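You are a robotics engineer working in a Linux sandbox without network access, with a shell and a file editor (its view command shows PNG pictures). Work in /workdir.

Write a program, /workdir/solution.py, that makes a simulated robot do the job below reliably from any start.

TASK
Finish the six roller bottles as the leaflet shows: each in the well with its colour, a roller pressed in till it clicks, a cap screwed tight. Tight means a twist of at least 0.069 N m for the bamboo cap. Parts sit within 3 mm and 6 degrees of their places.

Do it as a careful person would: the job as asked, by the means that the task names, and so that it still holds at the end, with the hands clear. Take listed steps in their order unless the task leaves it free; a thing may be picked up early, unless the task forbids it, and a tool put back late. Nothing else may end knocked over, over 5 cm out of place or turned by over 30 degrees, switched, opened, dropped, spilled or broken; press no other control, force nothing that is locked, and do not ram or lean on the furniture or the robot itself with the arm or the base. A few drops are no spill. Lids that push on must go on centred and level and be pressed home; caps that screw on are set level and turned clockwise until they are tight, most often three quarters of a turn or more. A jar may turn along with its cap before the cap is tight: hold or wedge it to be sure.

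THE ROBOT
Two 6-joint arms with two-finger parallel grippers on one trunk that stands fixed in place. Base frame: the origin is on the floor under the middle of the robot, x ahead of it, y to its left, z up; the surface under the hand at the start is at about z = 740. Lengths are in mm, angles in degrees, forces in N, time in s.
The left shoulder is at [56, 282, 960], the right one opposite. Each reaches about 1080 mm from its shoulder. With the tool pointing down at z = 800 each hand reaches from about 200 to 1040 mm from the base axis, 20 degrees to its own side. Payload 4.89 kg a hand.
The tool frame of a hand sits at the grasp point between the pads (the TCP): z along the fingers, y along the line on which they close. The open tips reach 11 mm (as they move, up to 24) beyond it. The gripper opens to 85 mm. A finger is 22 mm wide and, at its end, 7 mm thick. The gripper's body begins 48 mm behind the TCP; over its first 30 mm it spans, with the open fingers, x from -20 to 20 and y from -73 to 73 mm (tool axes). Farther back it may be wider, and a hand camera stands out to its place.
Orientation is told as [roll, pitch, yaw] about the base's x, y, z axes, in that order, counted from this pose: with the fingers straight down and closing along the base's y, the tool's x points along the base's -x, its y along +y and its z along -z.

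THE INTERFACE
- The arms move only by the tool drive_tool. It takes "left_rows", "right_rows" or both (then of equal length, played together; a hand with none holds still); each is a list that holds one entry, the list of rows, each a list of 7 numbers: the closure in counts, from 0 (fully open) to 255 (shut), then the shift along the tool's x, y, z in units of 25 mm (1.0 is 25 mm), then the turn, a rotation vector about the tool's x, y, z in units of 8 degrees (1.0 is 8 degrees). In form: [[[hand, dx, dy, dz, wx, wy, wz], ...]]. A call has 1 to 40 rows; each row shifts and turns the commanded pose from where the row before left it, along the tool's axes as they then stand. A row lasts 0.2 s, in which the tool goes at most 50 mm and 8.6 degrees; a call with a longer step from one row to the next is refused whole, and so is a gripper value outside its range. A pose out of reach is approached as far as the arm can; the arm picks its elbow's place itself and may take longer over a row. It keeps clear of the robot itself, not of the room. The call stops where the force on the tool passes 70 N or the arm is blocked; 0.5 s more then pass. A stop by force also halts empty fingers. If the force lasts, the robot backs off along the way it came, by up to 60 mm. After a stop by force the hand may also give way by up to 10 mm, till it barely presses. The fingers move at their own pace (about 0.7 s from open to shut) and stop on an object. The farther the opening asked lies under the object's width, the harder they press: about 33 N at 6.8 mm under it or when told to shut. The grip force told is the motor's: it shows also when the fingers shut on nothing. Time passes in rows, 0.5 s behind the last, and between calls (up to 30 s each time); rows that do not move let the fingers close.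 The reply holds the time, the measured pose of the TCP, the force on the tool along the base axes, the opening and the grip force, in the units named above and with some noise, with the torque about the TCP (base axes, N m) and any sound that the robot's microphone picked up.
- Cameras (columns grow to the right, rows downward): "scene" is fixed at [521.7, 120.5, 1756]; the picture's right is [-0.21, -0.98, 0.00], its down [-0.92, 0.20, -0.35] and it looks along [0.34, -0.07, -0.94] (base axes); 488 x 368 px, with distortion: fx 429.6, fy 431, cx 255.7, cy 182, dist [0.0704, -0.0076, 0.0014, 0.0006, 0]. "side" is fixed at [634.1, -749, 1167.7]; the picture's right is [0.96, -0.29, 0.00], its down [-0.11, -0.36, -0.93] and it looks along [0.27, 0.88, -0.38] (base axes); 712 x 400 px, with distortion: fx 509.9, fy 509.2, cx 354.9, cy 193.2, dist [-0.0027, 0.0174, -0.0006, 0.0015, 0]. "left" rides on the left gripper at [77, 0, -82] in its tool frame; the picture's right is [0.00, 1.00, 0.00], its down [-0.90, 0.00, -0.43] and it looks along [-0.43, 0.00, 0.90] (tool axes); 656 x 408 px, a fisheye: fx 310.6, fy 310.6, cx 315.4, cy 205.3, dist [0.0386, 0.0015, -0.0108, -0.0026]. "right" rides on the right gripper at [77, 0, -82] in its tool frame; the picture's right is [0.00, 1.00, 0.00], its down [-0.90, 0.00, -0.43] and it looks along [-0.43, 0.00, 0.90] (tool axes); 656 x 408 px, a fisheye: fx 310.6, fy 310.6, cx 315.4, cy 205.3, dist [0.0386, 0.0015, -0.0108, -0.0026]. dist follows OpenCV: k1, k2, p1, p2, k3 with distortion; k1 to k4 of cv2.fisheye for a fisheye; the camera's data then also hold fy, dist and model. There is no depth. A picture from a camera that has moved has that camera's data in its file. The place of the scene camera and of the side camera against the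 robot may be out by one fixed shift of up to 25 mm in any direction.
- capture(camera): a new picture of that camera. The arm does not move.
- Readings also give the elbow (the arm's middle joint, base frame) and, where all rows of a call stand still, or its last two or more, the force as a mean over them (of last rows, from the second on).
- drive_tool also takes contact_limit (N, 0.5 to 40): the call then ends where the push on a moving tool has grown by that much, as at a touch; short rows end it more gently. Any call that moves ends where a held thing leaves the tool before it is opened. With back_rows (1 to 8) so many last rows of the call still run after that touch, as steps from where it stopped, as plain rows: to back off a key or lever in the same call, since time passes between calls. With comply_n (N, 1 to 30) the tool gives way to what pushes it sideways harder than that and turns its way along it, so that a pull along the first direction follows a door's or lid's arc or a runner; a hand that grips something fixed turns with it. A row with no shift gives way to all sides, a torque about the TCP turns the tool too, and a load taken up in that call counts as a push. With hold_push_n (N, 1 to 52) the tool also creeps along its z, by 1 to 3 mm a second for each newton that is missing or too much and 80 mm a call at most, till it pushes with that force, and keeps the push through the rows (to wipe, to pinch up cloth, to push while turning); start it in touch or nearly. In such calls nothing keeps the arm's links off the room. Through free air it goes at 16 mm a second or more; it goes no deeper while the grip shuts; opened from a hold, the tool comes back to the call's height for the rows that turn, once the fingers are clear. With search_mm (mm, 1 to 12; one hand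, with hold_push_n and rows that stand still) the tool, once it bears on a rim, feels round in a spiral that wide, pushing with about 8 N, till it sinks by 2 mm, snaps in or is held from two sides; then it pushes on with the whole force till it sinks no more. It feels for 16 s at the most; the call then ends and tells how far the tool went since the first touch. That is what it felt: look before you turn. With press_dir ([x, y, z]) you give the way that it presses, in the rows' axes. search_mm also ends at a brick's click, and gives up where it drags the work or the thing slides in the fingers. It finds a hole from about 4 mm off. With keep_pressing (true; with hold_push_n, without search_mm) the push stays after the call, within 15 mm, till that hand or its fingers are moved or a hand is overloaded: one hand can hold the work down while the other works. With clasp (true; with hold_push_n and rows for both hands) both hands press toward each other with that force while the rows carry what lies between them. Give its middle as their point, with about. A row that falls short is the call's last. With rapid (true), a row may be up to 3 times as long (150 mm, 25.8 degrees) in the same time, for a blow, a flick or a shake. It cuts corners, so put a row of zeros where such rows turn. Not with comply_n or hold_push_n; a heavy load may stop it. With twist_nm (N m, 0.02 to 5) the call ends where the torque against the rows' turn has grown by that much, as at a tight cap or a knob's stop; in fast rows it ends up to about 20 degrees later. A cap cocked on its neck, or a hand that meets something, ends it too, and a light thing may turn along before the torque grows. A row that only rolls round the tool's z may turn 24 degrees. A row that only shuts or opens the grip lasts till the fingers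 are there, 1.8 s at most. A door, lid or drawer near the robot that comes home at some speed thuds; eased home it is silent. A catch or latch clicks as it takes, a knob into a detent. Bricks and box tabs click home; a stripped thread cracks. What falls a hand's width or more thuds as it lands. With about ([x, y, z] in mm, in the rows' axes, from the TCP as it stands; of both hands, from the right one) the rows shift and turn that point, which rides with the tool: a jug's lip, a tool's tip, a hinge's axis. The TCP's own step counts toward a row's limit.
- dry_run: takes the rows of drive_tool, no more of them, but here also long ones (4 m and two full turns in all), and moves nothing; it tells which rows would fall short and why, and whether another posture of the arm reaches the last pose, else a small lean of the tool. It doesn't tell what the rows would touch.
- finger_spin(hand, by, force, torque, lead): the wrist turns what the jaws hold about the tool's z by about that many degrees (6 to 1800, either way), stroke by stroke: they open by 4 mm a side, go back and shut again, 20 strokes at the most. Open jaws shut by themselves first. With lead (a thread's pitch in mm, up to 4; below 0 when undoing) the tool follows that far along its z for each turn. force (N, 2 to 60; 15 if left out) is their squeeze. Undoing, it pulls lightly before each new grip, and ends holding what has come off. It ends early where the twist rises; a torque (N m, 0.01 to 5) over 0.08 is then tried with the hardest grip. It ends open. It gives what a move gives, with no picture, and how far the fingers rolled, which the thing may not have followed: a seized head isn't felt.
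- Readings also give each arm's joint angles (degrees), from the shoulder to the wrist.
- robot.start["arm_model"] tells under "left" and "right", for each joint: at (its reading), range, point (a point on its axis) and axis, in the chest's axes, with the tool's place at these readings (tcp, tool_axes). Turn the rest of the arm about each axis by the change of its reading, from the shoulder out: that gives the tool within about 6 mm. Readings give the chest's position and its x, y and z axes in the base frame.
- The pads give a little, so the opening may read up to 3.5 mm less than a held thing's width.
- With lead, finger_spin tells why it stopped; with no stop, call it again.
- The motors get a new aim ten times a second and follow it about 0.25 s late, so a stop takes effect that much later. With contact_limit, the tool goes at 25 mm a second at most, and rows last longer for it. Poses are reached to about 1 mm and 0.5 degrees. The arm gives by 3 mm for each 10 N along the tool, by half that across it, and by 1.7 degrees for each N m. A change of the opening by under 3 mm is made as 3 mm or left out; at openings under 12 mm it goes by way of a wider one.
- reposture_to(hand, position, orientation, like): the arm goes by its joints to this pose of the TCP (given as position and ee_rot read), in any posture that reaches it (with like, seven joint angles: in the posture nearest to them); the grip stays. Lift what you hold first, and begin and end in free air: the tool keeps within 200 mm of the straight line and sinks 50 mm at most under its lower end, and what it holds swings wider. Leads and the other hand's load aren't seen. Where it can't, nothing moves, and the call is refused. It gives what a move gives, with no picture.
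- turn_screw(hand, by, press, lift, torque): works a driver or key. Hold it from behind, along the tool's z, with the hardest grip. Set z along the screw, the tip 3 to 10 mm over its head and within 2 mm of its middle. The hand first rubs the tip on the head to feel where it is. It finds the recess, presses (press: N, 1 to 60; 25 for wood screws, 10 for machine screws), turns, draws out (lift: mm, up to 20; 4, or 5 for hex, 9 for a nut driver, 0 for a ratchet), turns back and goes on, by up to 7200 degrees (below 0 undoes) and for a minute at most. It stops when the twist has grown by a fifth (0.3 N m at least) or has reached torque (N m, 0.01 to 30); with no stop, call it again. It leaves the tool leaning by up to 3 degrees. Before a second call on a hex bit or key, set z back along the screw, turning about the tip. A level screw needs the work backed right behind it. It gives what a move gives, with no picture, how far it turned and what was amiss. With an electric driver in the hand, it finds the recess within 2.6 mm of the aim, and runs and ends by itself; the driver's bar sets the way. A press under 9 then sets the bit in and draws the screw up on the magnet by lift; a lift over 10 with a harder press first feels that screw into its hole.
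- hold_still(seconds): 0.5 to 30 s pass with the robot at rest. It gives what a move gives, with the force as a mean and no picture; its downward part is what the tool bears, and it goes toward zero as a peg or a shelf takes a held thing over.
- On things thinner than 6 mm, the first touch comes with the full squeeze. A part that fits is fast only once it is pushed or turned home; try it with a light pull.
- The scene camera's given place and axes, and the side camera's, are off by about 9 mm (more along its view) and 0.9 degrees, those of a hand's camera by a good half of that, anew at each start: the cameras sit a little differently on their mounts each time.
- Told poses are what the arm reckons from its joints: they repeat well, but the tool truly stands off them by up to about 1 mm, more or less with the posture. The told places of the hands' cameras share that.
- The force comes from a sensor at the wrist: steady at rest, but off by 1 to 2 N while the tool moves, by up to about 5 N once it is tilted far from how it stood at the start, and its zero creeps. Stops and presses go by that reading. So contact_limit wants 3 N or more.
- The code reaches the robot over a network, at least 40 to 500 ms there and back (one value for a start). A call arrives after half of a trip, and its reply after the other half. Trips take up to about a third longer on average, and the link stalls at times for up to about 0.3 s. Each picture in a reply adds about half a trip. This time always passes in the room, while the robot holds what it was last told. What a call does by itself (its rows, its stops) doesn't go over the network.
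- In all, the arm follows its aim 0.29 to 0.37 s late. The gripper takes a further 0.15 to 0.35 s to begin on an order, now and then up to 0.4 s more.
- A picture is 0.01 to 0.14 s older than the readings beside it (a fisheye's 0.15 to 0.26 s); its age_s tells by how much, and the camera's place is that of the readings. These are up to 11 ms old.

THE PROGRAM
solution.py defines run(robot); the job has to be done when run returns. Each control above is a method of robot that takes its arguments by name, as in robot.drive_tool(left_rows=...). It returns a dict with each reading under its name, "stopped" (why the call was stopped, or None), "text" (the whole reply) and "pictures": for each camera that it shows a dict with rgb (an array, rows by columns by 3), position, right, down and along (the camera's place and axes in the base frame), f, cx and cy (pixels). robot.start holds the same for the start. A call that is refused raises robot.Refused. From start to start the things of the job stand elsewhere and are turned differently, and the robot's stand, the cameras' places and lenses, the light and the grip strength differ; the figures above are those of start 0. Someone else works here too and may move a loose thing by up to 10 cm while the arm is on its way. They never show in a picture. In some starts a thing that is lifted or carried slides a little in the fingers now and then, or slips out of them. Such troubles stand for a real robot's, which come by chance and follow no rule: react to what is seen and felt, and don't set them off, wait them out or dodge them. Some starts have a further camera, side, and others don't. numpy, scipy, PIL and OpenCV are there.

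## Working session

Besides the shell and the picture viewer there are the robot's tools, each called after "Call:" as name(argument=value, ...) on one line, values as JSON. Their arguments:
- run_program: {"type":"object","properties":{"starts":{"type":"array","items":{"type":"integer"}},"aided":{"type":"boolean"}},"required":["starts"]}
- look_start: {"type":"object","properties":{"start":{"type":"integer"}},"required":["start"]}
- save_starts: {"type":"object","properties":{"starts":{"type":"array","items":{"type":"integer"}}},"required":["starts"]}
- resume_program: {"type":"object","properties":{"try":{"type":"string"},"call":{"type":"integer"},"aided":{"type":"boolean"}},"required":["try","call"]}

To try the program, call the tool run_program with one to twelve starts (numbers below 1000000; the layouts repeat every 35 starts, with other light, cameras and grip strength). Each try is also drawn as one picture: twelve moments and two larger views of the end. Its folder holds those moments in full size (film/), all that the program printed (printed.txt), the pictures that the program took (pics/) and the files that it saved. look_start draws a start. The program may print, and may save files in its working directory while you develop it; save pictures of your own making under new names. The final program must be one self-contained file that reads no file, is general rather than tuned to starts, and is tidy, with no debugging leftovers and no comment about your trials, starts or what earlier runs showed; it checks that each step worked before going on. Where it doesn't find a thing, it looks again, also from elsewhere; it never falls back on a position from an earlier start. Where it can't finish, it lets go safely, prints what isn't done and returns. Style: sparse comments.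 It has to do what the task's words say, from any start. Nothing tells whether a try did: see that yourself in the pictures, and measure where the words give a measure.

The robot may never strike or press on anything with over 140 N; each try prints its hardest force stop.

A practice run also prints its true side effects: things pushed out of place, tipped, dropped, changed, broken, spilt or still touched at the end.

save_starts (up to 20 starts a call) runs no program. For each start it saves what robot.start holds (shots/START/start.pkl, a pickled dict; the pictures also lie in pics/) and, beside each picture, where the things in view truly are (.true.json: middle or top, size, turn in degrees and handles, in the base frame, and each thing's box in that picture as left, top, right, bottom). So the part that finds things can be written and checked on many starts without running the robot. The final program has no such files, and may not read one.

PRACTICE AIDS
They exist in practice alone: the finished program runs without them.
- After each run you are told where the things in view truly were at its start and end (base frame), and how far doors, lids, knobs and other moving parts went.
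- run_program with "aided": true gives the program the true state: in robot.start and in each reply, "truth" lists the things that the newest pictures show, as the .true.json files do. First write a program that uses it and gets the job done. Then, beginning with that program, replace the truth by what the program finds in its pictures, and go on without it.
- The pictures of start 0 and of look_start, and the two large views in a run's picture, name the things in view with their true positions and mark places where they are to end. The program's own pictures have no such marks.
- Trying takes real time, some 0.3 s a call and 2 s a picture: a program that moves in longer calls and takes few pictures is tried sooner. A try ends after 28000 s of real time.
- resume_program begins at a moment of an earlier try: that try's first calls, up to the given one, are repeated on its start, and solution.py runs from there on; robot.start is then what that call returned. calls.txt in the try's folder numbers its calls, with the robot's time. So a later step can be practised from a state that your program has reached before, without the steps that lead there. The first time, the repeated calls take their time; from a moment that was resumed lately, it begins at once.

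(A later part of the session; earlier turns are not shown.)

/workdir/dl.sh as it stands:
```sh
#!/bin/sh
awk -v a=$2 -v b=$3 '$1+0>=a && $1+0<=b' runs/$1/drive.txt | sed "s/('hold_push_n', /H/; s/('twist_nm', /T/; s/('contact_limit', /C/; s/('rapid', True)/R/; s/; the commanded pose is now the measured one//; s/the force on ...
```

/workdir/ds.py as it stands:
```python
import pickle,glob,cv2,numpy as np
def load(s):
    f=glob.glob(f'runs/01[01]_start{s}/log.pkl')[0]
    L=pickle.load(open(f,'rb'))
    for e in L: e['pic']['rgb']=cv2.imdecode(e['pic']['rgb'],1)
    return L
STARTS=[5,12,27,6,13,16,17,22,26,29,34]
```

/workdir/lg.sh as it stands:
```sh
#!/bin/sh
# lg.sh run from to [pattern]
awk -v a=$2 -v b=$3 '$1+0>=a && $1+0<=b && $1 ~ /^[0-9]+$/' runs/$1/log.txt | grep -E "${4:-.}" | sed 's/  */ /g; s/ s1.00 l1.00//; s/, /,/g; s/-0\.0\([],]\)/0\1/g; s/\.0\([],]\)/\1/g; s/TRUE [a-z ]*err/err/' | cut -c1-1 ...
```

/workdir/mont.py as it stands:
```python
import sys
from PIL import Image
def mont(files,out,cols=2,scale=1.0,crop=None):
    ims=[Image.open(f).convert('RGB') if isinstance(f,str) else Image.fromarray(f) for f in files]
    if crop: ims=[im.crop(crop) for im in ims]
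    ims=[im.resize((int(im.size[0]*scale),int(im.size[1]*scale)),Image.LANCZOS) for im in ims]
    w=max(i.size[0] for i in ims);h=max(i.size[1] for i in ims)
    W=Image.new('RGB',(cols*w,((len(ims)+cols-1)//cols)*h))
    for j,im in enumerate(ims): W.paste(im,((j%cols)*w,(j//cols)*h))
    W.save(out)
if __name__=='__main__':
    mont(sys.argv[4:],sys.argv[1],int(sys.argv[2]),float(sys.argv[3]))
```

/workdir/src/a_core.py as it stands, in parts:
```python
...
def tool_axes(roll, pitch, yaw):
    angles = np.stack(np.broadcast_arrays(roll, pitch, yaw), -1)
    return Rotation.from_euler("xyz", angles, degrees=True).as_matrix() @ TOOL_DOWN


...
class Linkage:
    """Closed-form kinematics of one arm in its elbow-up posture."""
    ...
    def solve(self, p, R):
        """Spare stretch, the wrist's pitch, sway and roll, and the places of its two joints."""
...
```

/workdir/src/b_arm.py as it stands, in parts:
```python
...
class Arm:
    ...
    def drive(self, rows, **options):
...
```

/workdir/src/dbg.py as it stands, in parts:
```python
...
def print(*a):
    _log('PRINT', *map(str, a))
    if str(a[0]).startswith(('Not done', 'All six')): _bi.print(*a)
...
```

View /workdir/v/a.png

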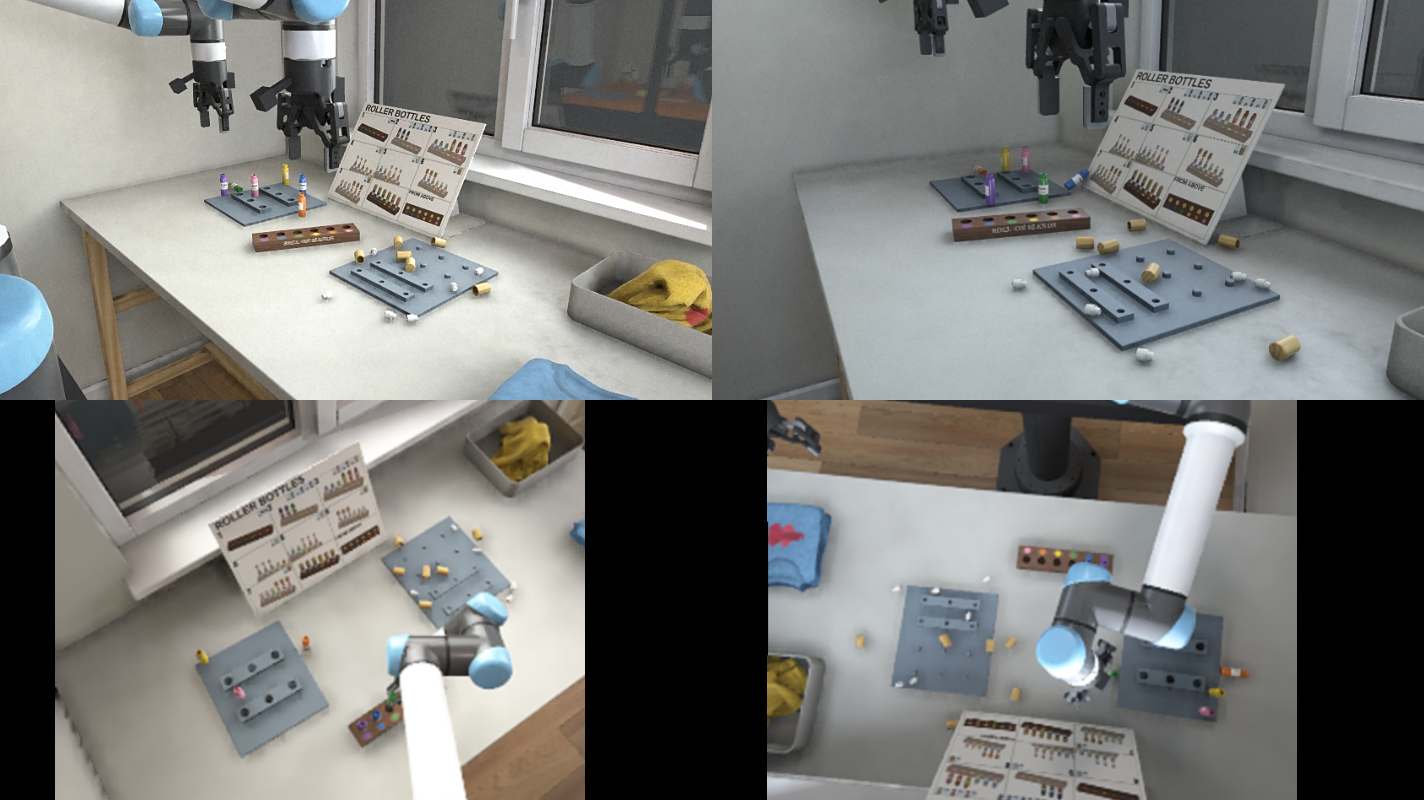

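```bash
cd /workdir && ./lg.sh 017_start0 180 215; ./dl.sh 017_start0 184 188;  ./lg.sh 017_start6 394 402; ./dl.sh 017_start6 397 401; ./lg.sh 017_start12 914 980; ./dl.sh 017_start12 918 922
```

```text
 180 =inspect <roller [662.6,-103.7,747] ax[0.34,-0.94,-0.07] s0.44 l0.15> v52 err[-1.4,0.3,0] tilt94
 180 pick <roller [662.6,-103.7,747] ax[0.34,-0.94,-0.07] s0.44 l0.15> G(m7.8 right [667.3,-116.8,765.9] R[0,-48,110] o26 b3.8 d1)
 183 =lower [667.3,-116.8,765.9] -0.58
 185 INHAND [0.7,-0.2,0.3] tilt-1 down [0.7,0,0.7]
 185 =pick <roller [4.1,0,22.7] ax[0.72,0,-0.69]> 13.60
 186 SLIP [-1.1,-0.7,2.3] tilt-1 down [-0.7,-0.1,0.8]
 187 !! mount the right arm fell short
 187 PRINT purple bottle,roller: the right arm fell short
 187 recover
 191 =lower [587.5,-278.4,765.5] 0.86
 193 =set_down <roller [599.4,-280.1,747.2] ax[-0.99,0.13,-0.01] s0.20 l1.00>
 193 press_roller 0
 193 mount 0 roller
 193 fetch roller
 193 inspect <roller [693.8,-221.3,747] ax[-0.81,-0.58,-0.07] s0.33 l0.06>
 197 =inspect <roller [693.9,-221.3,747] ax[-0.82,-0.57,-0.07] s0.46 l0.17> v54 err[-0.1,0.7,0] tilt94
 197 pick <roller [693.9,-221.3,747] ax[-0.82,-0.57,-0.07] s0.46 l0.17> G(m8.0 right [682.5,-229.2,765.9] R[0,-48,35] o27 b3.8 d1)
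 200 =lower [682.5,-229.2,765.9] 0.34
 202 INHAND [-0.1,-0.7,-0.3] tilt-0 down [0.7,0,0.7]
 202 =pick <roller [5.1,0,23] ax[0.72,0,-0.69]> 13.20
 204 !! mount the right arm fell short
 204 PRINT purple bottle,roller: the right arm fell short
 204 recover
 208 =lower [608.1,-173.2,766.4] 0.55
 210 =set_down <roller [620.5,-169.8,746.8] ax[-0.97,-0.26,-0.01] s0.20 l1.00>
 210 press_roller 0
 210 mount 0 roller
 210 fetch roller
 210 inspect <roller [806.5,-37,747] ax[-0.94,0.33,-0.07] s0.35 l0.00>
 214 =inspect <roller [805.7,-35.2,747] ax[-0.93,0.37,-0.07] s0.52 l0.16> v56 err[-0.3,-0.2,0] tilt94
 214 pick <roller [805.7,-35.2,747] ax[-0.93,0.37,-0.07] s0.52 l0.16> G(m5.3 left [806.5,-28.4,765.5] R[0,0,-97] o37 b4.1 d0)
184 r n1 [] [667.2,-116.9,765.4] [-0.4,-48.0,110.2] [1.2,-0.3,0.3] [0.06,0.12,0.15] 13.6  
185 r n4 [] [667.5,-117.1,797.9] [0.0,-48.2,109.8] [1.2,-0.9,-0.4] [0.17,0.13,0.11] 13.6  
186 r n14 [R] [597.2,180.3,888.8] [4.6,41.0,129.2] [-2.2,0.4,-0.1] [-0.06,-0.23,0.14] 12.8  
187 r n4 [] [597.3,181.4,887.8] [4.2,41.4,129.0] [-2.1,0.8,0.0] [-0.12,-0.22,0.12] 12.8  
188 r n3 [] [597.3,181.1,898.0] [4.2,41.4,129.0] [-1.6,0.6,-0.4] [-0.13,-0.2,0.08] 12.8  
 396 =lower [769.7,-149.7,775.1] -0.09
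 398 INHAND [0.2,0.4,0.3] tilt-1 down [0.6,0,0.8]
 398 =pick <cap [0.9,0,20.5] ax[0.78,0,-0.63]> 20.50
 400 !! mount the right arm fell short
 400 PRINT purple bottle,cap: the right arm fell short
 400 recover
 402 !! recover the right arm fell short
 402 recover
397 r n1 [] [769.9,-149.8,775.0] [0.1,-39.0,-126.5] [3.0,-1.3,-1.3] [0.04,0.39,-0.29] 20.5  
398 r n4 [] [769.9,-150.0,804.9] [0.1,-39.0,-126.5] [3.5,-1.1,-1.5] [0.03,0.45,-0.33] 20.5  
399 r n19 [R] [592.1,171.0,875.8] [-2.8,50.9,115.5] [1.6,-1.0,0.9] [0.24,0.17,-0.09] 20.5  
400 r n3 [] [591.1,171.2,875.3] [-2.8,50.8,116.0] [1.2,-1.2,1.6] [0.3,0.16,-0.04] 20.5  
401 r n3 [] [591.3,171.0,875.5] [-2.9,50.8,116.0] [1.2,-1.0,1.6] [0.3,0.15,-0.04] 20.5  
 914 =inspect <cap [603.1,-238.7,750.5] ax[-0.99,-0.12,0] s0.42 l0.04> v138 
 914 pick <cap [603.1,-238.7,750.5] ax[-0.99,-0.12,0] s0.42 l0.04> G(m6.7 right [590.5,-240.2,766.2] R[0,-45,7] o33 b6.5 d1)
 917 =lower [590.5,-240.2,766.2] 0.25
 919 =pick <cap [2.3,0,20.3] ax[0.71,0,-0.7]> 20.50
 921 !! mount the right arm fell short
 921 PRINT pink bottle,cap: the right arm fell short
 921 recover
 923 !! recover the right arm fell short
 923 recover
 925 !! recover the right arm fell short
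 925 recover
 927 !! recover the right arm fell short
 927 screw_cap 5
 927 mount 5 cap
 927 fetch cap
 927 survey right
 929 !! survey the right arm fell short
 929 PRINT pink bottle,cap: the right arm fell short
 929 recover
 931 !! recover the right arm fell short
 931 recover
 933 !! recover the right arm fell short
 933 recover
 935 !! recover the right arm fell short
 935 screw_cap 5
 935 mount 5 cap
 935 fetch cap
 935 survey right
 949 =survey [F(749.3,454.8,-3.5),F(963.9,222.3,2.3),F(815.3,-69.9,-0.2)] 
 949 inspect <cap [509,2.9,757.5] ax[0.78,-0.09,0.61] s0.31 l0.09>
 953 !! inspect the cap is not where it was seen
 953 PRINT pink bottle,cap: the cap is not where it was seen
 953 recover
 957 =lower [587.4,-241.7,765.5] 1.01
 959 =set_down <cap [600.5,-239.9,750.5] ax[-0.99,-0.13,0] s0.20 l1.00>
 959 screw_cap 5
 959 mount 5 cap
 959 fetch cap
 959 inspect <cap [659.3,-29.1,755.9] ax[-0.86,-0.27,0.43] s0.29 l0.08>
 971 !! inspect the cap is not where it was seen
 971 PRINT pink bottle,cap: the cap is not where it was seen
 971 recover
 972 screw_cap 5
 972 mount 5 cap
 972 fetch cap
 972 inspect <cap [597.5,27,780.4] ax[-0.2,-0.86,0.48] s0.33 l0.10>
 976 !! inspect the cap is not where it was seen
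 976 PRINT pink bottle,cap: the cap is not where it was seen
 976 recover
 977 screw_cap 5
 977 mount 5 cap
 977 fetch cap
 977 inspect <cap [600.5,-239.9,750.5] ax[-0.99,-0.13,0] s0.20 l1.00>
918 r n1 [] [590.6,-240.2,766.5] [0.2,-44.7,7.0] [0.5,-0.4,-0.7] [0.12,0.01,0.06] 20.5  
919 r n4 [] [590.5,-240.1,796.2] [0.2,-44.7,7.0] [0.4,-0.1,-1.7] [0.07,-0.08,0.03] 20.5  
920 r n18 [R] [568.1,181.6,909.5] [-1.5,44.7,118.0] [-0.2,1.4,0.1] [-0.07,-0.02,-0.04] 20.5  
921 r n3 [] [570.5,183.6,906.3] [-1.6,44.7,117.8] [-0.3,1.3,-0.4] [-0.1,-0.04,0.01] 20.5  
922 r n3 [] [570.5,183.6,906.3] [-1.6,44.7,117.8] [-0.4,1.3,-0.4] [-0.11,-0.05,0.0] 20.5  
```

```bash
cd /workdir && cat > t31.py <<'E'
import json,glob,numpy as np
for s in range(35):
    T={}
    for f in glob.glob(f'shots/{s}/pics/*.true.json'):
        d=json.load(open(f)); d=d if isinstance(d,list) else d.get('things',d)
        for t in d: T[t['name']]=t
    if s==0: print(list(T))
    P=np.array([t['centre'] for n,t in T.items() if n!='bottle block'])
    print(s, 'blk',np.round(T['bottle block']['centre'][:2]), 'x',P[:,0].min().round(),P[:,0].max().round(),'y',P[:,1].min().round(),P[:,1].max().round())
E
python t31.py
```

```text
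['bottle block', 'purple roller bottle', 'blue roller bottle', 'green roller bottle', 'yellow roller bottle', 'orange roller bottle', 'pink roller bottle', 'steel roller', 'bamboo cap']
0 blk [855. 126.] x 872.0 987.0 y -243.0 493.0
1 blk [745. 157.] x 757.0 991.0 y -214.0 563.0
2 blk [813. 117.] x 756.0 987.0 y -272.0 516.0
3 blk [749. 142.] x 745.0 931.0 y -248.0 601.0
4 blk [840. 157.] x 766.0 981.0 y -224.0 548.0
5 blk [856. -51.] x 822.0 1023.0 y -401.0 400.0
6 blk [751.  14.] x 763.0 958.0 y -369.0 463.0
7 blk [836. 196.] x 752.0 960.0 y -163.0 572.0
8 blk [872. 100.] x 747.0 978.0 y -230.0 537.0
9 blk [825.  45.] x 753.0 936.0 y -222.0 473.0
10 blk [820. 155.] x 854.0 976.0 y -152.0 599.0
11 blk [864. 112.] x 810.0 1019.0 y -114.0 509.0
12 blk [823. 199.] x 754.0 927.0 y -11.0 554.0
13 blk [805.  19.] x 810.0 952.0 y -251.0 459.0
14 blk [817.  87.] x 807.0 956.0 y -308.0 452.0
15 blk [755. 146.] x 753.0 979.0 y -251.0 604.0
16 blk [748. 131.] x 748.0 970.0 y -264.0 555.0
17 blk [796.  66.] x 789.0 986.0 y -176.0 461.0
18 blk [754.  52.] x 796.0 955.0 y -260.0 491.0
19 blk [892. 160.] x 818.0 1007.0 y -186.0 558.0
20 blk [739. 104.] x 750.0 941.0 y -280.0 504.0
21 blk [783. 141.] x 801.0 940.0 y -228.0 528.0
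22 blk [838. 157.] x 802.0 1011.0 y -154.0 504.0
23 blk [832. -94.] x 862.0 986.0 y -475.0 375.0
24 blk [883.  69.] x 814.0 1039.0 y -375.0 471.0
25 blk [751.  25.] x 773.0 934.0 y -365.0 449.0
26 blk [753.  47.] x 728.0 956.0 y -305.0 521.0
27 blk [732. 158.] x 752.0 975.0 y -275.0 520.0
28 blk [827. 115.] x 751.0 970.0 y -332.0 508.0
29 blk [799.  60.] x 762.0 963.0 y -199.0 516.0
30 blk [837.  13.] x 791.0 958.0 y -191.0 424.0
31 blk [884.  64.] x 823.0 1007.0 y -374.0 442.0
32 blk [842.  33.] x 768.0 948.0 y -403.0 460.0
33 blk [734.  54.] x 768.0 954.0 y -464.0 388.0
34 blk [768. 114.] x 750.0 976.0 y -260.0 562.0
```

```bash
cd /workdir && sed -n '186,188p' runs/017_start0/calls.txt | cut -c1-400; cat > t30.py <<'E'
from lib import *
import re
for s in (0,5,6,12,13,16,22,27):
    D={int(l.split()[0]):l for l in open(f'runs/017_start{s}/drive.txt')}
    for l in open(f'runs/017_start{s}/log.txt'):
        if '!!' in l and 'fell short' in l:
            n=int(l.split()[0]); d=D[n]; m=re.findall(r'\[(-?[\d.]+,-?[\d.]+,-?[\d.]+)\]',d); p,r=[np.array(eval(x)) for x in m[:2]]
            L=Linkage(1 if d.split()[2]=='l' else -1); sp,a,j=L.solve(p,tool_axes(*r)); print(s,n,l.split()[2],p,r,round(sp),a.round(),j.round().astype(int).tolist())
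E
python t30.py
```

```text
186 359.8 s drive_tool
187 361.7 s drive_tool
188 363.2 s drive_tool
0 187 mount [597.3 181.4 887.8] [  4.2  41.4 129. ] 49 [-15. -39. -73.] [[511, 317, 1069], [448, 243, 1094], [550, 156, 1094]]
0 204 mount [595.5 185.2 889.1] [ -3.4  42.6 122. ] 59 [-12. -41. -68.] [[497, 316, 1067], [434, 241, 1088], [537, 155, 1088]]
6 400 mount [591.1 171.2 875.3] [ -2.8  50.8 116. ] 38 [-24. -46. -56.] [[498, 334, 1028], [441, 263, 1069], [545, 179, 1069]]
6 402 recover [591.3 171.  875.5] [ -2.9  50.8 116. ] 39 [-24. -46. -56.] [[498, 334, 1028], [441, 263, 1069], [545, 179, 1069]]
6 404 recover [591.3 171.  875.5] [ -2.9  50.8 116. ] 39 [-24. -46. -56.] [[498, 334, 1028], [441, 263, 1069], [545, 179, 1069]]
6 406 recover [591.3 171.  875.5] [ -2.9  50.8 116. ] 39 [-24. -46. -56.] [[498, 334, 1028], [441, 263, 1069], [545, 179, 1069]]
12 921 mount [570.5 183.6 906.3] [ -1.6  44.7 117.8] 43 [-20. -41. -59.] [[485, 331, 1078], [427, 257, 1112], [532, 174, 1112]]
12 923 recover [570.5 183.6 906.3] [ -1.6  44.7 117.8] 43 [-20. -41. -59.] [[485, 331, 1078], [427, 257, 1112], [532, 174, 1112]]
12 925 recover [570.5 183.6 906.3] [ -1.6  44.7 117.8] 43 [-20. -41. -59.] [[485, 331, 1078], [427, 257, 1112], [532, 174, 1112]]
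12 927 recover [570.5 183.6 906.3] [ -1.6  44.7 117.8] 43 [-20. -41. -59.] [[485, 331, 1078], [427, 257, 1112], [532, 174, 1112]]
12 929 survey [570.5 183.6 906.3] [ -1.6  44.7 117.8] 43 [-20. -41. -59.] [[485, 331, 1078], [427, 257, 1112], [532, 174, 1112]]
12 931 recover [570.5 183.6 906.3] [ -1.6  44.7 117.8] 43 [-20. -41. -59.] [[485, 331, 1078], [427, 257, 1112], [532, 174, 1112]]
12 933 recover [570.5 183.6 906.3] [ -1.6  44.7 117.8] 43 [-20. -41. -59.] [[485, 331, 1078], [427, 257, 1112], [532, 174, 1112]]
12 935 recover [570.5 183.6 906.3] [ -1.6  44.7 117.8] 43 [-20. -41. -59.] [[485, 331, 1078], [427, 257, 1112], [532, 174, 1112]]
16 389 mount [583.1 195.9 858.7] [-12.3  44.  108.6] 53 [-15. -43. -56.] [[482, 335, 1029], [422, 259, 1055], [528, 177, 1055]]
16 391 recover [583.1 195.9 858.7] [-12.3  44.  108.6] 53 [-15. -43. -56.] [[482, 335, 1029], [422, 259, 1055], [528, 177, 1055]]
16 393 recover [583.1 195.9 858.7] [-12.3  44.  108.6] 53 [-15. -43. -56.] [[482, 335, 1029], [422, 259, 1055], [528, 177, 1055]]
16 395 recover [583.1 195.9 858.7] [-12.3  44.  108.6] 53 [-15. -43. -56.] [[482, 335, 1029], [422, 259, 1055], [528, 177, 1055]]
16 479 mount [590.1 197.6 859.2] [-11.1  44.8 112.2] 53 [-14. -44. -59.] [[484, 335, 1028], [424, 259, 1052], [529, 176, 1052]]
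16 481 recover [590.  197.6 860.1] [-11.1  44.8 112.2] 53 [-14. -44. -59.] [[484, 335, 1029], [424, 259, 1053], [529, 176, 1053]]
16 483 recover [590.  197.6 860.1] [-11.1  44.8 112.2] 53 [-14. -44. -59.] [[484, 335, 1029], [424, 259, 1053], [529, 176, 1053]]
16 485 recover [589.9 197.6 860.1] [-11.1  44.8 112.2] 53 [-14. -44. -59.] [[484, 335, 1029], [424, 259, 1053], [529, 176, 1053]]
16 515 mount [584.1 209.3 860.5] [ -8.6 -36.4 -37.3] 57 [ -9. -36.  94.] [[493, 324, 1053], [431, 248, 1069], [535, 163, 1069]]
16 517 recover [584.1 209.3 860.5] [ -8.6 -36.4 -37.3] 57 [ -9. -36.  94.] [[493, 324, 1053], [431, 248, 1069], [535, 163, 1069]]
16 519 recover [584.1 209.3 860.6] [ -8.6 -36.4 -37.3] 57 [ -9. -36.  94.] [[493, 324, 1053], [431, 248, 1069], [535, 163, 1069]]
16 521 recover [584.1 209.3 860.6] [ -8.6 -36.4 -37.3] 57 [ -9. -36.  94.] [[493, 324, 1053], [431, 248, 1069], [535, 163, 1069]]
16 971 mount [611.3 196.5 877.4] [-20.9  39.   98.6] 51 [-10. -43. -52.] [[505, 324, 1053], [442, 248, 1070], [545, 163, 1070]]
16 973 recover [611.3 196.5 877.4] [-20.9  39.   98.6] 51 [-10. -43. -52.] [[505, 324, 1053], [442, 248, 1070], [545, 163, 1070]]
16 975 recover [611.3 196.5 877.4] [-20.9  39.   98.6] 51 [-10. -43. -52.] [[505, 324, 1053], [442, 248, 1070], [545, 163, 1070]]
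16 977 recover [611.3 196.5 877.4] [-20.9  39.   98.6] 51 [-10. -43. -52.] [[505, 324, 1053], [442, 248, 1070], [545, 163, 1070]]
16 1022 mount [582.6 189.9 877.5] [-10.3  45.7 113.2] 59 [-15. -45. -59.] [[476, 329, 1044], [416, 253, 1069], [522, 171, 1069]]
16 1024 recover [582.7 189.9 877.5] [-10.3  45.7 113.2] 59 [-15. -45. -59.] [[476, 329, 1044], [416, 253, 1069], [522, 171, 1069]]
16 1026 recover [582.7 189.9 877.5] [-10.3  45.7 113.2] 59 [-15. -45. -59.] [[476, 329, 1044], [416, 253, 1069], [522, 171, 1069]]
16 1028 recover [582.7 189.9 877.5] [-10.3  45.7 113.2] 59 [-15. -45. -59.] [[476, 329, 1044], [416, 253, 1069], [522, 171, 1069]]
16 1061 mount [596.4 192.1 874.5] [ -6.1  41.3 117.5] 54 [-12. -40. -65.] [[500, 321, 1055], [438, 246, 1076], [541, 160, 1076]]
16 1063 recover [596.5 191.8 875.5] [ -6.1  41.3 117.5] 55 [-12. -40. -65.] [[500, 321, 1056], [438, 245, 1077], [541, 160, 1077]]
16 1065 recover [596.5 191.8 875.5] [ -6.1  41.3 117.5] 55 [-12. -40. -65.] [[500, 321, 1056], [438, 245, 1077], [541, 160, 1077]]
16 1067 recover [596.5 191.8 875.5] [ -6.1  41.3 117.5] 55 [-12. -40. -65.] [[500, 321, 1056], [438, 245, 1077], [541, 160, 1077]]
16 1117 mount [621.7 204.1 876.3] [-21.3  39.1  97.1] 36 [-11. -43. -51.] [[517, 334, 1051], [454, 259, 1070], [557, 173, 1070]]
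16 1119 recover [621.7 204.1 876.3] [-21.3  39.1  97.1] 36 [-11. -43. -51.] [[517, 334, 1051], [454, 259, 1070], [557, 173, 1070]]
16 1121 recover [621.7 204.1 876.3] [-21.3  39.1  97.1] 36 [-11. -43. -51.] [[517, 334, 1051], [454, 259, 1070], [557, 173, 1070]]
16 1123 recover [621.7 204.1 876.3] [-21.3  39.1  97.1] 36 [-11. -43. -51.] [[517, 334, 1051], [454, 259, 1070], [557, 173, 1070]]
```

```bash
cd /workdir && ./lg.sh 017_start5 360 470 'pick <|=inspect|set_down|PRINT'; echo; ./lg.sh 017_start0 735 850 'pick <|=inspect|set_down|PRINT'
```

```text
 374 =inspect <cap [816.9,-410.6,755] ax[0,0,-1] s0.46 l0.19> v76 err[-0.1,-0.6,0] tilt180
 374 pick <cap [816.9,-410.6,755] ax[0,0,-1] s0.46 l0.19> G(m7.2 right [820.9,-420.4,767] R[0,40,-68] o33 b9.2 d0)
 379 =pick <cap [0.7,0,15.9] ax[-0.65,0,0.76]> 20.50
 385 =set_down <cap [610,-270,753] ax[1,0,0] s0.20 l1.00>
 389 =inspect <cap [608,-268.1,750.5] ax[1,0.02,0] s0.46 l0.09> v78 err[0,-0.1,0.5] tilt90
 389 pick <cap [608,-268.1,750.5] ax[1,0.02,0] s0.46 l0.09> G(m7.5 right [606.3,-268.1,765.6] R[0,0,1] o33 b9.2 d0)
 394 =pick <cap [-1.4,0,14.6] ax[-1,0,0]> 20.50
 400 =set_down <cap [610,-269.7,750.7] ax[1,-0.01,0] s0.20 l1.00>
 404 =inspect <cap [610.1,-271,750.5] ax[1,-0.01,0] s0.46 l0.08> v80 err[0.1,0,0.5] tilt90
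 404 pick <cap [610.1,-271,750.5] ax[1,-0.01,0] s0.46 l0.08> G(m7.2 right [603.3,-270.9,768] R[0,-25,-1] o33 b6.9 d0)
 409 =pick <cap [1,0,18.3] ax[-0.91,0,0.42]> 20.50
 415 =set_down <cap [610,-270.2,750.4] ax[1,0,0] s0.20 l1.00>
 419 =inspect <cap [609.9,-269.7,750.5] ax[1,-0.01,0] s0.47 l0.10> v82 err[-0.1,0.3,0.5] tilt90
 419 pick <cap [609.9,-269.7,750.5] ax[1,-0.01,0] s0.47 l0.10> G(m7.2 right [615.8,-269.7,768] R[0,25,-1] o33 b6.9 d0)
 424 =pick <cap [-2.2,0,18.2] ax[-0.91,0,-0.42]> 20.10
 429 =set_down <cap [609.6,-270.2,750.7] ax[1,0,0] s0.20 l1.00>
 433 =inspect <cap [609.4,-269.9,750.5] ax[1,-0.01,0] s0.47 l0.09> v84 err[-0.6,0.1,0.5] tilt90
 433 pick <cap [609.4,-269.9,750.5] ax[1,-0.01,0] s0.47 l0.09> G(m6.7 right [602.8,-268.7,766.6] R[0,6,169] o38 b8.4 d0)
 438 =pick <cap [4.6,0,16.8] ax[0.99,0,0.1]> 20.50
 444 =set_down <cap [610.2,-270.4,750.5] ax[-1,0,0] s0.20 l1.00>
 444 PRINT purple bottle,cap: the cap could not be taken the right way round
 449 =inspect <cap [884.8,-369.7,758.5] ax[0.87,0.5,0] s0.44 l0.07> v86 err[-0.2,-0.7,0.5] tilt90
 449 pick <cap [884.8,-369.7,758.5] ax[0.87,0.5,0] s0.44 l0.07> G(m7.5 right [882.4,-371.1,773.6] R[0,0,30] o33 b9.2 d0)
 454 =pick <cap [-2.3,0,14.8] ax[-1,0,0]> 20.10
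 460 =set_down <cap [580.2,-379.7,750.2] ax[0.99,-0.13,0] s0.20 l1.00>
 464 =inspect <cap [580.2,-379.5,750.5] ax[0.99,-0.13,0] s0.44 l0.10> v88 err[0.2,-0.5,0.5] tilt90
 464 pick <cap [580.2,-379.5,750.5] ax[0.99,-0.13,0] s0.44 l0.10> G(m8.4 right [592.7,-381.1,766.2] R[0,45,-7] o33 b6.5 d1)
 469 =pick <cap [-1.7,0,20] ax[-0.71,0,-0.71]> 20.50

 753 =inspect <cap [935.7,-328.4,750.5] ax[1,-0.09,0] s0.46 l0.10> v109 err[-1.3,0.6,0.5] tilt90
 753 pick <cap [935.7,-328.4,750.5] ax[1,-0.09,0] s0.46 l0.10> G(m7.5 right [934,-328.2,765.8] R[0,0,-5] o33 b9.0 d0)
 758 =pick <cap [-1.3,0,14.8] ax[-1,0,0]> 20.00
 763 =set_down <cap [610.1,-269.9,750.2] ax[1,0,0] s0.20 l1.00>
 767 =inspect <cap [610.4,-268.2,750.5] ax[1,0,0] s0.46 l0.12> v111 err[-0.6,0.8,0.5] tilt90
 767 pick <cap [610.4,-268.2,750.5] ax[1,0,0] s0.46 l0.12> G(m7.5 right [609.8,-268.2,765.6] R[0,0,0] o33 b9.2 d0)
 772 =pick <cap [-0.3,0,14.7] ax[-1,0,0]> 20.40
 778 =set_down <cap [610,-270,750.6] ax[1,0,0] s0.20 l1.00>
 782 =inspect <cap [609.8,-267.4,750.5] ax[1,0,0] s0.49 l0.12> v113 err[-1.2,0.6,0.5] tilt90
 782 pick <cap [609.8,-267.4,750.5] ax[1,0,0] s0.49 l0.12> G(m6.7 right [601.3,-269.1,767.9] R[0,-23,11] o38 b6.9 d0)
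 787 =pick <cap [-1.5,0,19.3] ax[-0.92,0,0.39]> 20.00
 792 =set_down <cap [610.5,-269.8,750.4] ax[1,0,0] s0.20 l1.00>
 796 =inspect <cap [610.9,-269.8,750.5] ax[1,0,0] s0.49 l0.12> v115 err[-1.1,0.2,0.5] tilt90
 796 pick <cap [610.9,-269.8,750.5] ax[1,0,0] s0.49 l0.12> G(m6.8 right [614,-270.4,765.7] R[0,1,169] o39 b9.1 d0)
 801 =pick <cap [-3.6,0,15.6] ax[1,0,0.01]> 20.40
 806 =set_down <cap [610.2,-269.6,750.3] ax[-1,0,0] s0.20 l1.00>
 810 =inspect <cap [609.6,-269.4,750.5] ax[-1,0.02,0] s0.45 l0.04> v117 err[-1.4,0.6,0.5] tilt90
 810 pick <cap [609.6,-269.4,750.5] ax[-1,0.02,0] s0.45 l0.04> G(m6.8 right [619.7,-271.5,767.9] R[0,22,-11] o38 b7.0 d0)
 815 =pick <cap [3.1,0,20.3] ax[0.92,0,0.38]> 20.00
 820 =set_down <cap [609.8,-269.8,750.1] ax[-1,0,0.01] s0.20 l1.00>
 820 PRINT orange bottle,cap: the cap could not be taken the right way round
 825 =inspect <cap [980.6,-242.2,758.5] ax[0.91,0.41,0] s0.40 l0.06> v119 err[-0.4,0.8,0.5] tilt90
 825 pick <cap [980.6,-242.2,758.5] ax[0.91,0.41,0] s0.40 l0.06> G(m7.4 right [979.8,-242.5,775] R[0,-9,24] o33 b8.0 d0)
 830 =pick <cap [1.4,0,15.9] ax[-0.99,0,0.16]> 20.40
 835 =set_down <cap [610.3,-150.5,750.8] ax[0.97,0.26,0] s0.20 l1.00>
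 839 =inspect <cap [609.4,-149.3,750.5] ax[0.97,0.26,0] s0.45 l0.09> v121 err[-0.6,0.7,0.5] tilt90
 839 pick <cap [609.4,-149.3,750.5] ax[0.97,0.26,0] s0.45 l0.09> G(m8.4 right [621.6,-146,766.2] R[0,45,15] o33 b6.5 d1)
 844 =pick <cap [-1.8,0,19.8] ax[-0.71,0,-0.71]> 20.40
```

```bash
cd /workdir && ./lg.sh 017_start16 98 345 | grep -v -E 'track_block|fetch|mount [0-9]|seat_bottle [0-9]| inspect <|recover|!!' | cut -c1-150
```

```text
 98 =set_down <blue bottle [569.7,340.3,753.4] ax[0.99,0.13,0] s0.20 l1.00>
 102 =inspect <blue bottle [570.5,340.3,750] ax[0.99,0.12,0] s0.34 l0.07> v33 err[0.5,0.3,0] tilt90
 102 pick <blue bottle [570.5,340.3,750] ax[0.99,0.12,0] s0.34 l0.07> G(m8.3 left [591.8,342.9,766.3] R[0,45,7] o32 b6.2 d1)
 105 =lower [591.8,342.9,766.3] 0.45
 107 INHAND [0.5,-0.3,0.4] tilt0 down [-0.7,0,0.7]
 107 =pick <blue bottle [3.3,0,26.9] ax[-0.71,0,-0.71]> 19.50
 107 PRINT blue bottle,seating: there is no free way
 111 =lower [591.2,342.8,765.7] 1.30
 113 =set_down <blue bottle [569.8,340,750.4] ax[0.99,0.13,0] s0.20 l1.00>
 117 =inspect <blue bottle [569.4,342.4,750] ax[0.99,0.12,0] s0.34 l0.07> v35 err[0.4,0.4,0] tilt90
 117 pick <blue bottle [569.4,342.4,750] ax[0.99,0.12,0] s0.34 l0.07> G(m7.5 left [563.6,341.7,765.6] R[0,0,7] o32 b8.7 d0)
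 120 =lower [563.6,341.7,765.6] 0.28
 122 INHAND [-0.2,0.5,-0.1] tilt0 down [0,0,1]
 122 =pick <blue bottle [-5.4,0,15.9] ax[-1,0,0]> 19.50
 126 =lower [564.7,339.3,764.9] 1.20
 128 =set_down <blue bottle [570.2,339.6,750.2] ax[0.99,0.13,-0.01] s0.20 l1.00>
 132 =inspect <blue bottle [570.3,338.8,750] ax[0.99,0.13,0] s0.35 l0.08> v37 err[0.3,-0.2,0] tilt90
 132 pick <blue bottle [570.3,338.8,750] ax[0.99,0.13,0] s0.35 l0.08> G(m7.2 left [560.9,337.6,768] R[0,-25,7] o32 b6.5 d0)
 135 =lower [560.9,337.6,768] -0.29
 137 INHAND [0.4,-0.1,0] tilt0 down [0.4,0,0.9]
 137 =pick <blue bottle [-1.5,0,20.2] ax[-0.91,0,0.42]> 20.00
 141 =lower [560.2,338.7,766.7] 1.01
 143 =set_down <blue bottle [569.5,340,750] ax[0.99,0.14,0] s0.20 l1.00>
 147 =inspect <blue bottle [569.2,344.1,750] ax[0.99,0.14,0] s0.34 l0.07> v39 err[0.2,0.1,0] tilt90
 147 pick <blue bottle [569.2,344.1,750] ax[0.99,0.14,0] s0.34 l0.07> G(m6.6 left [558.7,345.2,765.7] R[0,1,174] o47 b8.6 d0)
 150 =lower [558.7,345.2,765.7] 0.76
 152 INHAND [0.1,0.7,-0.7] tilt0 down [0,0,1]
 152 =pick <blue bottle [10.4,0,16.6] ax[1,0,0.01]> 19.50
 155 =lower [580.5,341.4,765.5] -0.07
 157 =set_down <blue bottle [570.4,340.4,748.9] ax[-0.99,-0.14,0] s0.20 l1.00>
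 161 =inspect <blue bottle [570.4,340.1,750] ax[-0.99,-0.12,0] s0.32 l0.08> v41 err[0.4,0.1,0] tilt90
 161 pick <blue bottle [570.4,340.1,750] ax[-0.99,-0.12,0] s0.32 l0.08> G(m6.7 left [564,337.9,765.7] R[0,0,-161] o45 b8.7 d0)
 164 =lower [564,337.9,765.7] 0.24
 166 INHAND [0.8,0.3,0.2] tilt0 down [0,0,1]
 166 =pick <blue bottle [6.7,0,15.9] ax[-1,0,0]> 19.50
 170 =lower [576.6,340.9,764.9] 1.00
 172 =set_down <blue bottle [570.4,339.7,750] ax[0.99,0.13,0] s0.20 l1.00>
 176 =inspect <blue bottle [569.7,339.6,750] ax[0.99,0.13,0] s0.34 l0.07> v43 err[0.7,0.6,0] tilt90
 176 pick <blue bottle [569.7,339.6,750] ax[0.99,0.13,0] s0.34 l0.07> G(m6.7 left [563.2,337.5,768] R[0,23,18] o43 b6.6 d0)
 179 =lower [563.2,337.5,768] 0.52
 181 INHAND [0.2,-0.5,0.7] tilt-0 down [-0.4,0,0.9]
 181 =pick <blue bottle [-13.2,0,14.6] ax[-0.92,0,-0.38]> 19.50
 185 =lower [563.5,339.1,767.5] 1.00
 187 =set_down <blue bottle [569.8,340,750] ax[0.99,0.13,0] s0.20 l1.00>
 187 PRINT blue bottle,seating: the blue bottle could not be taken the right way round
 192 =inspect <blue bottle [569.2,339.9,750] ax[0.99,0.13,0] s0.32 l0.07> v45 err[0.2,-0.1,0] tilt90
 192 pick <blue bottle [569.2,339.9,750] ax[0.99,0.13,0] s0.32 l0.07> G(m6.5 left [562.1,340.8,768] R[0,22,-7] o47 b6.7 d0)
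 195 =lower [562.1,340.8,768] -0.17
 197 INHAND [-0.2,0.1,0] tilt0 down [-0.4,0,0.9]
 197 =pick <blue bottle [-13.3,0,13.9] ax[-0.93,0,-0.37]> 20.00
 201 =lower [562.8,339.1,766.8] 0.89
 203 =set_down <blue bottle [570.1,340.2,749.9] ax[0.99,0.13,0] s0.20 l1.00>
 207 =inspect <blue bottle [570.3,339.7,750] ax[0.99,0.12,0] s0.34 l0.07> v47 err[0.3,-0.3,0] tilt90
 207 pick <blue bottle [570.3,339.7,750] ax[0.99,0.12,0] s0.34 l0.07> G(m6.3 left [589.6,342,766.3] R[0,45,7] o32 b6.2 d1)
 210 =lower [589.6,342,766.3] -0.07
 212 INHAND [0.2,0.3,0.1] tilt-0 down [-0.7,0,0.7]
 212 =pick <blue bottle [1.8,0,24.6] ax[-0.71,0,-0.71]> 19.50
 213 SLIP [-1.6,0.2,1.3] tilt5 down [0.7,0,0.7]
 217 =lower [582.8,155.3,793.7] 20.54
 218 STOP stopped in row 8 (left hand): it sank and bears again,or is held from two sides; the commanded pose is now th
 219 =push 8 [585.5,154.6,797.1]
 227 =inspect <green bottle [858.1,261.4,772] ax[0,0,1] s0.38 l0.21> v51 err[0.1,1.4,0] tilt0
 227 pick <green bottle [858.1,261.4,772] ax[0,0,1] s0.38 l0.21> G(m9.4 left [857.9,261.4,795.3] R[0,0,-7] o32 b10.8 d1)
 230 =lower [857.9,261.4,795.3] -0.66
 232 INHAND [1.2,0,0.4] tilt-0 down [0,0,1]
 232 =pick <green bottle [-0.6,0,22.6] ax[0,0,-1]> 20.00
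 238 =lower [590,134.3,797.6] 4.21
 246 =inspect <yellow bottle [873,505.7,780] ax[0,0,1] s0.43 l0.20> v55 err[0,0.7,0] tilt0
 246 pick <yellow bottle [873,505.7,780] ax[0,0,1] s0.43 l0.20> G(m9.4 left [873.7,505.8,797.2] R[0,0,9] o32 b10.3 d1)
 249 =lower [873.7,505.8,797.2] -1.18
 251 INHAND [-0.1,-0.1,0.1] tilt-0 down [0,0,1]
 251 =pick <yellow bottle [0.9,0,16] ax[0,0,-1]> 20.00
 256 =lower [590,92.9,791] 21.33
 258 =push 8 [591.1,92.7,795.5]
 266 =inspect <orange bottle [820.8,555.2,750] ax[0.01,1,0] s0.35 l0.11> v59 err[-0.2,0.2,0] tilt90
 266 pick <orange bottle [820.8,555.2,750] ax[0.01,1,0] s0.35 l0.11> G(m8.3 left [821,572.6,766.3] R[0,-45,-91] o32 b6.1 d1)
 267 STOP stopped in row 8 (left hand): the arm was blocked; the commanded pose is now the measured one
 267 PRINT orange bottle,seating: the left arm was stopped: stopped in row 8 (left hand): the arm was blocked; the commanded pose is now the measured 
 272 =inspect <orange bottle [820.9,554.8,750] ax[0.02,1,0] s0.35 l0.12> v61 err[-0.1,-0.2,0] tilt90
 272 pick <orange bottle [820.9,554.8,750] ax[0.02,1,0] s0.35 l0.12> G(m8.2 left [821.3,578.2,766.3] R[0,45,89] o32 b6.1 d1)
 273 STOP stopped in row 10 (left hand): the arm was blocked (forearm on something outside); the commanded pose is now t
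 273 PRINT orange bottle,seating: the left arm was stopped: stopped in row 10 (left hand): the arm was blocked (forearm on something outside); the com
 278 =inspect <orange bottle [820.7,555.3,750] ax[0.02,1,0] s0.34 l0.11> v63 err[-0.3,0.3,0] tilt90
 278 pick <orange bottle [820.7,555.3,750] ax[0.02,1,0] s0.34 l0.11> G(m7.5 left [820.9,566.5,765.6] R[0,0,89] o32 b8.7 d0)
 281 =lower [820.9,566.5,765.6] -0.72
 283 INHAND [0.4,-0.2,1.9] tilt0 down [0,0,1]
 283 =pick <orange bottle [11.5,0,14.9] ax[-1,0,0]> 19.50
 287 =lower [581.4,351.5,763.9] 2.31
 289 =set_down <orange bottle [569.8,350.6,751.3] ax[0.99,0.13,0] s0.20 l1.00>
 293 =inspect <orange bottle [569.5,350.4,750] ax[0.99,0.13,0] s0.34 l0.08> v65 err[-0.5,0.4,0] tilt90
 293 pick <orange bottle [569.5,350.4,750] ax[0.99,0.13,0] s0.34 l0.08> G(m8.3 left [588.8,352.9,766.3] R[0,45,7] o32 b6.1 d1)
 296 =lower [588.8,352.9,766.3] 0.84
 298 INHAND [-0.4,-0.5,0] tilt0 down [-0.7,0,0.7]
 298 =pick <orange bottle [1.4,0,25.7] ax[-0.7,0,-0.71]> 19.50
 299 HEARD thud
 299 STOP stopped in row 5 (left hand): the held thing left the tool; the commanded pose is now the measured one
 299 PRINT orange bottle,seating: the orange bottle is not in the fingers
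 313 =inspect <orange bottle [602.9,364.7,750] ax[0.98,0.2,0] s0.36 l0.09> v71 err[-0.1,-0.3,0] tilt90
 313 pick <orange bottle [602.9,364.7,750] ax[0.98,0.2,0] s0.36 l0.09> G(m8.3 left [621.9,368.6,766.3] R[0,45,11] o32 b6.1 d1)
 316 =lower [621.9,368.6,766.3] -0.48
 317 PRINT orange bottle,seating: the orange bottle is not in the fingers
 331 =inspect <orange bottle [634.8,437.5,750] ax[0.78,0.62,0] s0.39 l0.11> v77 err[0.8,-0.5,0] tilt90
 331 pick <orange bottle [634.8,437.5,750] ax[0.78,0.62,0] s0.39 l0.11> G(m8.3 left [653.2,452.1,766.3] R[0,45,38] o32 b6.1 d1)
 334 =lower [653.2,452.1,766.3] 0.62
 336 INHAND [0.8,0.2,0.3] tilt0 down [-0.7,0,0.7]
 336 =pick <orange bottle [4.6,0,28.6] ax[-0.71,0,-0.71]> 20.00
 341 =lower [587,37.7,798.5] 3.43
```

```bash
cd /workdir && ./lg.sh 017_start16 1380 2200 'PRINT' | cut -c1-120; ./lg.sh 017_start16 486 512 | grep -v -E 'track_block|fetch|mount [0-9]|seat_bottle [0-9]| inspect <|recover|!!' | cut -c1-150;  ./lg.sh 017_start16 668 690 | grep -v -E 'track_block|fetch|mount [0-9]|seat_bottle [0-9]| inspect <|recover|!!' | cut -c1-150
```

```text
1392 PRINT yellow bottle,cap: the cap is not tight yet
1512 PRINT orange bottle,cap: the cap could not be taken the right way round
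1521 PRINT orange bottle,cap: the cap is not in the fingers
1544 PRINT orange bottle,cap: there is no room to take the cap
1619 PRINT pink bottle,cap: there is no room to take the cap
1632 PRINT pink bottle,cap: there is no room to take the cap
1641 PRINT pink bottle,cap: there is no room to take the cap
1650 PRINT pink bottle,cap: there is no room to take the cap
1659 PRINT pink bottle,cap: there is no room to take the cap
1672 PRINT pink bottle,cap: there is no room to take the cap
1681 PRINT pink bottle,cap: there is no room to take the cap
1694 PRINT pink bottle,cap: there is no room to take the cap
1697 PRINT putting the block back: there is no room to take the block
1700 PRINT putting the block back: there is no room to take the block
1703 PRINT putting the block back: there is no room to take the block
1705 PRINT Not done: purple bottle,cap; pink bottle,cap; putting the block back
 489 =inspect <roller [749.9,-118.8,755] ax[0.99,-0.11,-0.07] s0.55 l0.16> v101 err[-0.1,-0.8,0] tilt94
 489 pick <roller [749.9,-118.8,755] ax[0.99,-0.11,-0.07] s0.55 l0.16> G(m6.5 right [754,-119.2,776.1] R[0,28,-6] o26 b4.1 d0)
 492 SLIP [-14.1,-3.7,3.3] tilt75 down [-0.5,0,0.9]
 493 =lower [754,-119.2,776.1] 6.73
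 493 PRINT purple bottle,roller: the fingers met something beside the roller
 504 press_roller 0
 508 =inspect <roller [603.1,-39.9,747] ax[1,-0.05,-0.07] s0.42 l0.13> v107 err[-0.9,0.1,0] tilt94
 508 pick <roller [603.1,-39.9,747] ax[1,-0.05,-0.07] s0.42 l0.13> G(m7.1 right [618,-40.7,764.7] R[0,54,-3] o24 b3.9 d1)
 511 =lower [618,-40.7,764.7] -0.29
 668 HEARD snap
 669 =push 28 [592.8,174.3,848.4]
 671 press_roller 2
 675 =inspect <roller [750.4,-123.1,755] ax[0.97,0.22,-0.07] s0.61 l0.18> v131 err[0.4,-0.1,0] tilt94
 675 pick <roller [750.4,-123.1,755] ax[0.97,0.22,-0.07] s0.61 l0.18> G(m0.9 right [757.4,-123.1,782.7] R[0,-26,-1] o26 b-1.1 d0)
 678 =lower [757.4,-123.1,781.2] -0.18
 679 PRINT green bottle,roller: the roller is not in the fingers
 689 press_roller 2
```

```bash
cd /workdir && ./lg.sh 017_start27 380 526 | grep -v -E 'track_block|fetch|mount [0-9]|press_roller [0-9]|recover|!!' | cut -c1-150; grep -A12 '=survey' runs/017_start27/log.txt | awk '/=survey/{n++} n>=3' | grep -E 'survey|^ +<' | cut -c1-110 | head -40
```

```text
 383 =survey [F(816,388.8,-0.1),F(973.4,77.8,-0.2),F(815.2,-170.7,-0.2)] 
 383 inspect <roller [569.6,-56.5,771] ax[-0.52,-0.85,-0.07] s0.28 l0.01>
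 391 =inspect <roller [586.5,28.9,771] ax[0.48,-0.87,-0.07] s0.18 l0.03> v86 err[11.5,-10.1,-7] tilt0
 391 pick <roller [586.5,28.9,771] ax[0.48,-0.87,-0.07] s0.18 l0.03> G(m3.5 right [579.4,38.4,793.2] R[0,0,-53] o29 b2.5 d0)
 394 =lower [579.4,38.4,793.2] -1.25
 395 PRINT pink bottle,roller: the roller is not in the fingers
 405 inspect <roller [564.7,141.8,771] ax[-0.55,0.83,-0.07] s0.21 l0.00>
 422 PRINT pink bottle,roller: the roller is not where it was seen
 423 inspect <roller [534.8,110.1,747] ax[-0.75,0.66,-0.07] s0.33 l0.05>
 439 PRINT pink bottle,roller: the roller is not where it was seen
 440 inspect <roller [583.3,136.3,771] ax[-0.71,0.7,-0.07] s0.30 l0.01>
 444 =inspect <roller [591.9,131.9,771] ax[0.33,0.94,-0.07] s0.19 l0.03> v108 err[15.9,10.9,-7] tilt0
 444 pick <roller [591.9,131.9,771] ax[0.33,0.94,-0.07] s0.19 l0.03> G(m4.6 left [600.4,131.8,790.5] R[0,5,-1] o37 b4.0 d0)
 447 =lower [600.4,131.8,790.5] -0.66
 448 PRINT pink bottle,roller: the roller is not in the fingers
 458 inspect <roller [563.2,69.8,771] ax[0.75,0.66,-0.07] s0.22 l0.00>
 474 PRINT pink bottle,roller: the roller is not where it was seen
 475 inspect <roller [575.4,-17.7,771] ax[-0.55,-0.83,-0.07] s0.24 l0.02>
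 491 PRINT pink bottle,roller: the roller is not where it was seen
 492 inspect <roller [568.7,143.8,771] ax[-0.25,0.97,-0.07] s0.30 l0.02>
 508 PRINT pink bottle,roller: the roller is not where it was seen
 509 inspect <roller [585.8,60.4,771] ax[-0.15,-0.99,-0.07] s0.19 l0.02>
 525 PRINT pink bottle,roller: the roller is not where it was seen
 526 screw_cap 0
 526 inspect <cap [751.7,-144.7,763] ax[0,0,1] s0.42 l0.13>
 383     =survey [F(816.0,388.8,-0.1),F(973.4,77.8,-0.2),F(815.2,-170.7,-0.2)] 
          <cap [863.2,-58.4,758.5] ax[0.77, -0.64, 0.0] s0.33 l0.09>
          <cap [934.3,-69.3,753.4] ax[-0.81, -0.54, 0.21] s0.36 l0.07>
          <cap [855.2,-80.5,758.5] ax[-0.86, 0.51, 0.0] s0.34 l0.01>
          <cap [812.0,-356.5,750.5] ax[-0.73, 0.68, -0.0] s0.37 l0.00>
          <cap [751.7,-144.7,763.0] ax[-0.0, -0.0, 1.0] s0.42 l0.13>
          <blue bottle [597.9,-2.4,778.0] ax[0.0, -0.0, -1.0] s0.17 l0.04>
          <orange bottle [599.4,117.8,796.0] ax[-0.0, 0.0, -1.0] s0.18 l0.06>
          <cap [594.8,76.7,758.1] ax[0.36, 0.24, 0.9] s0.27 l0.08>
          <roller [569.6,-56.5,771.0] ax[-0.52, -0.85, -0.07] s0.28 l0.01>
          <roller [978.7,-258.9,747.0] ax[0.9, 0.42, -0.07] s0.21 l0.01>
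```

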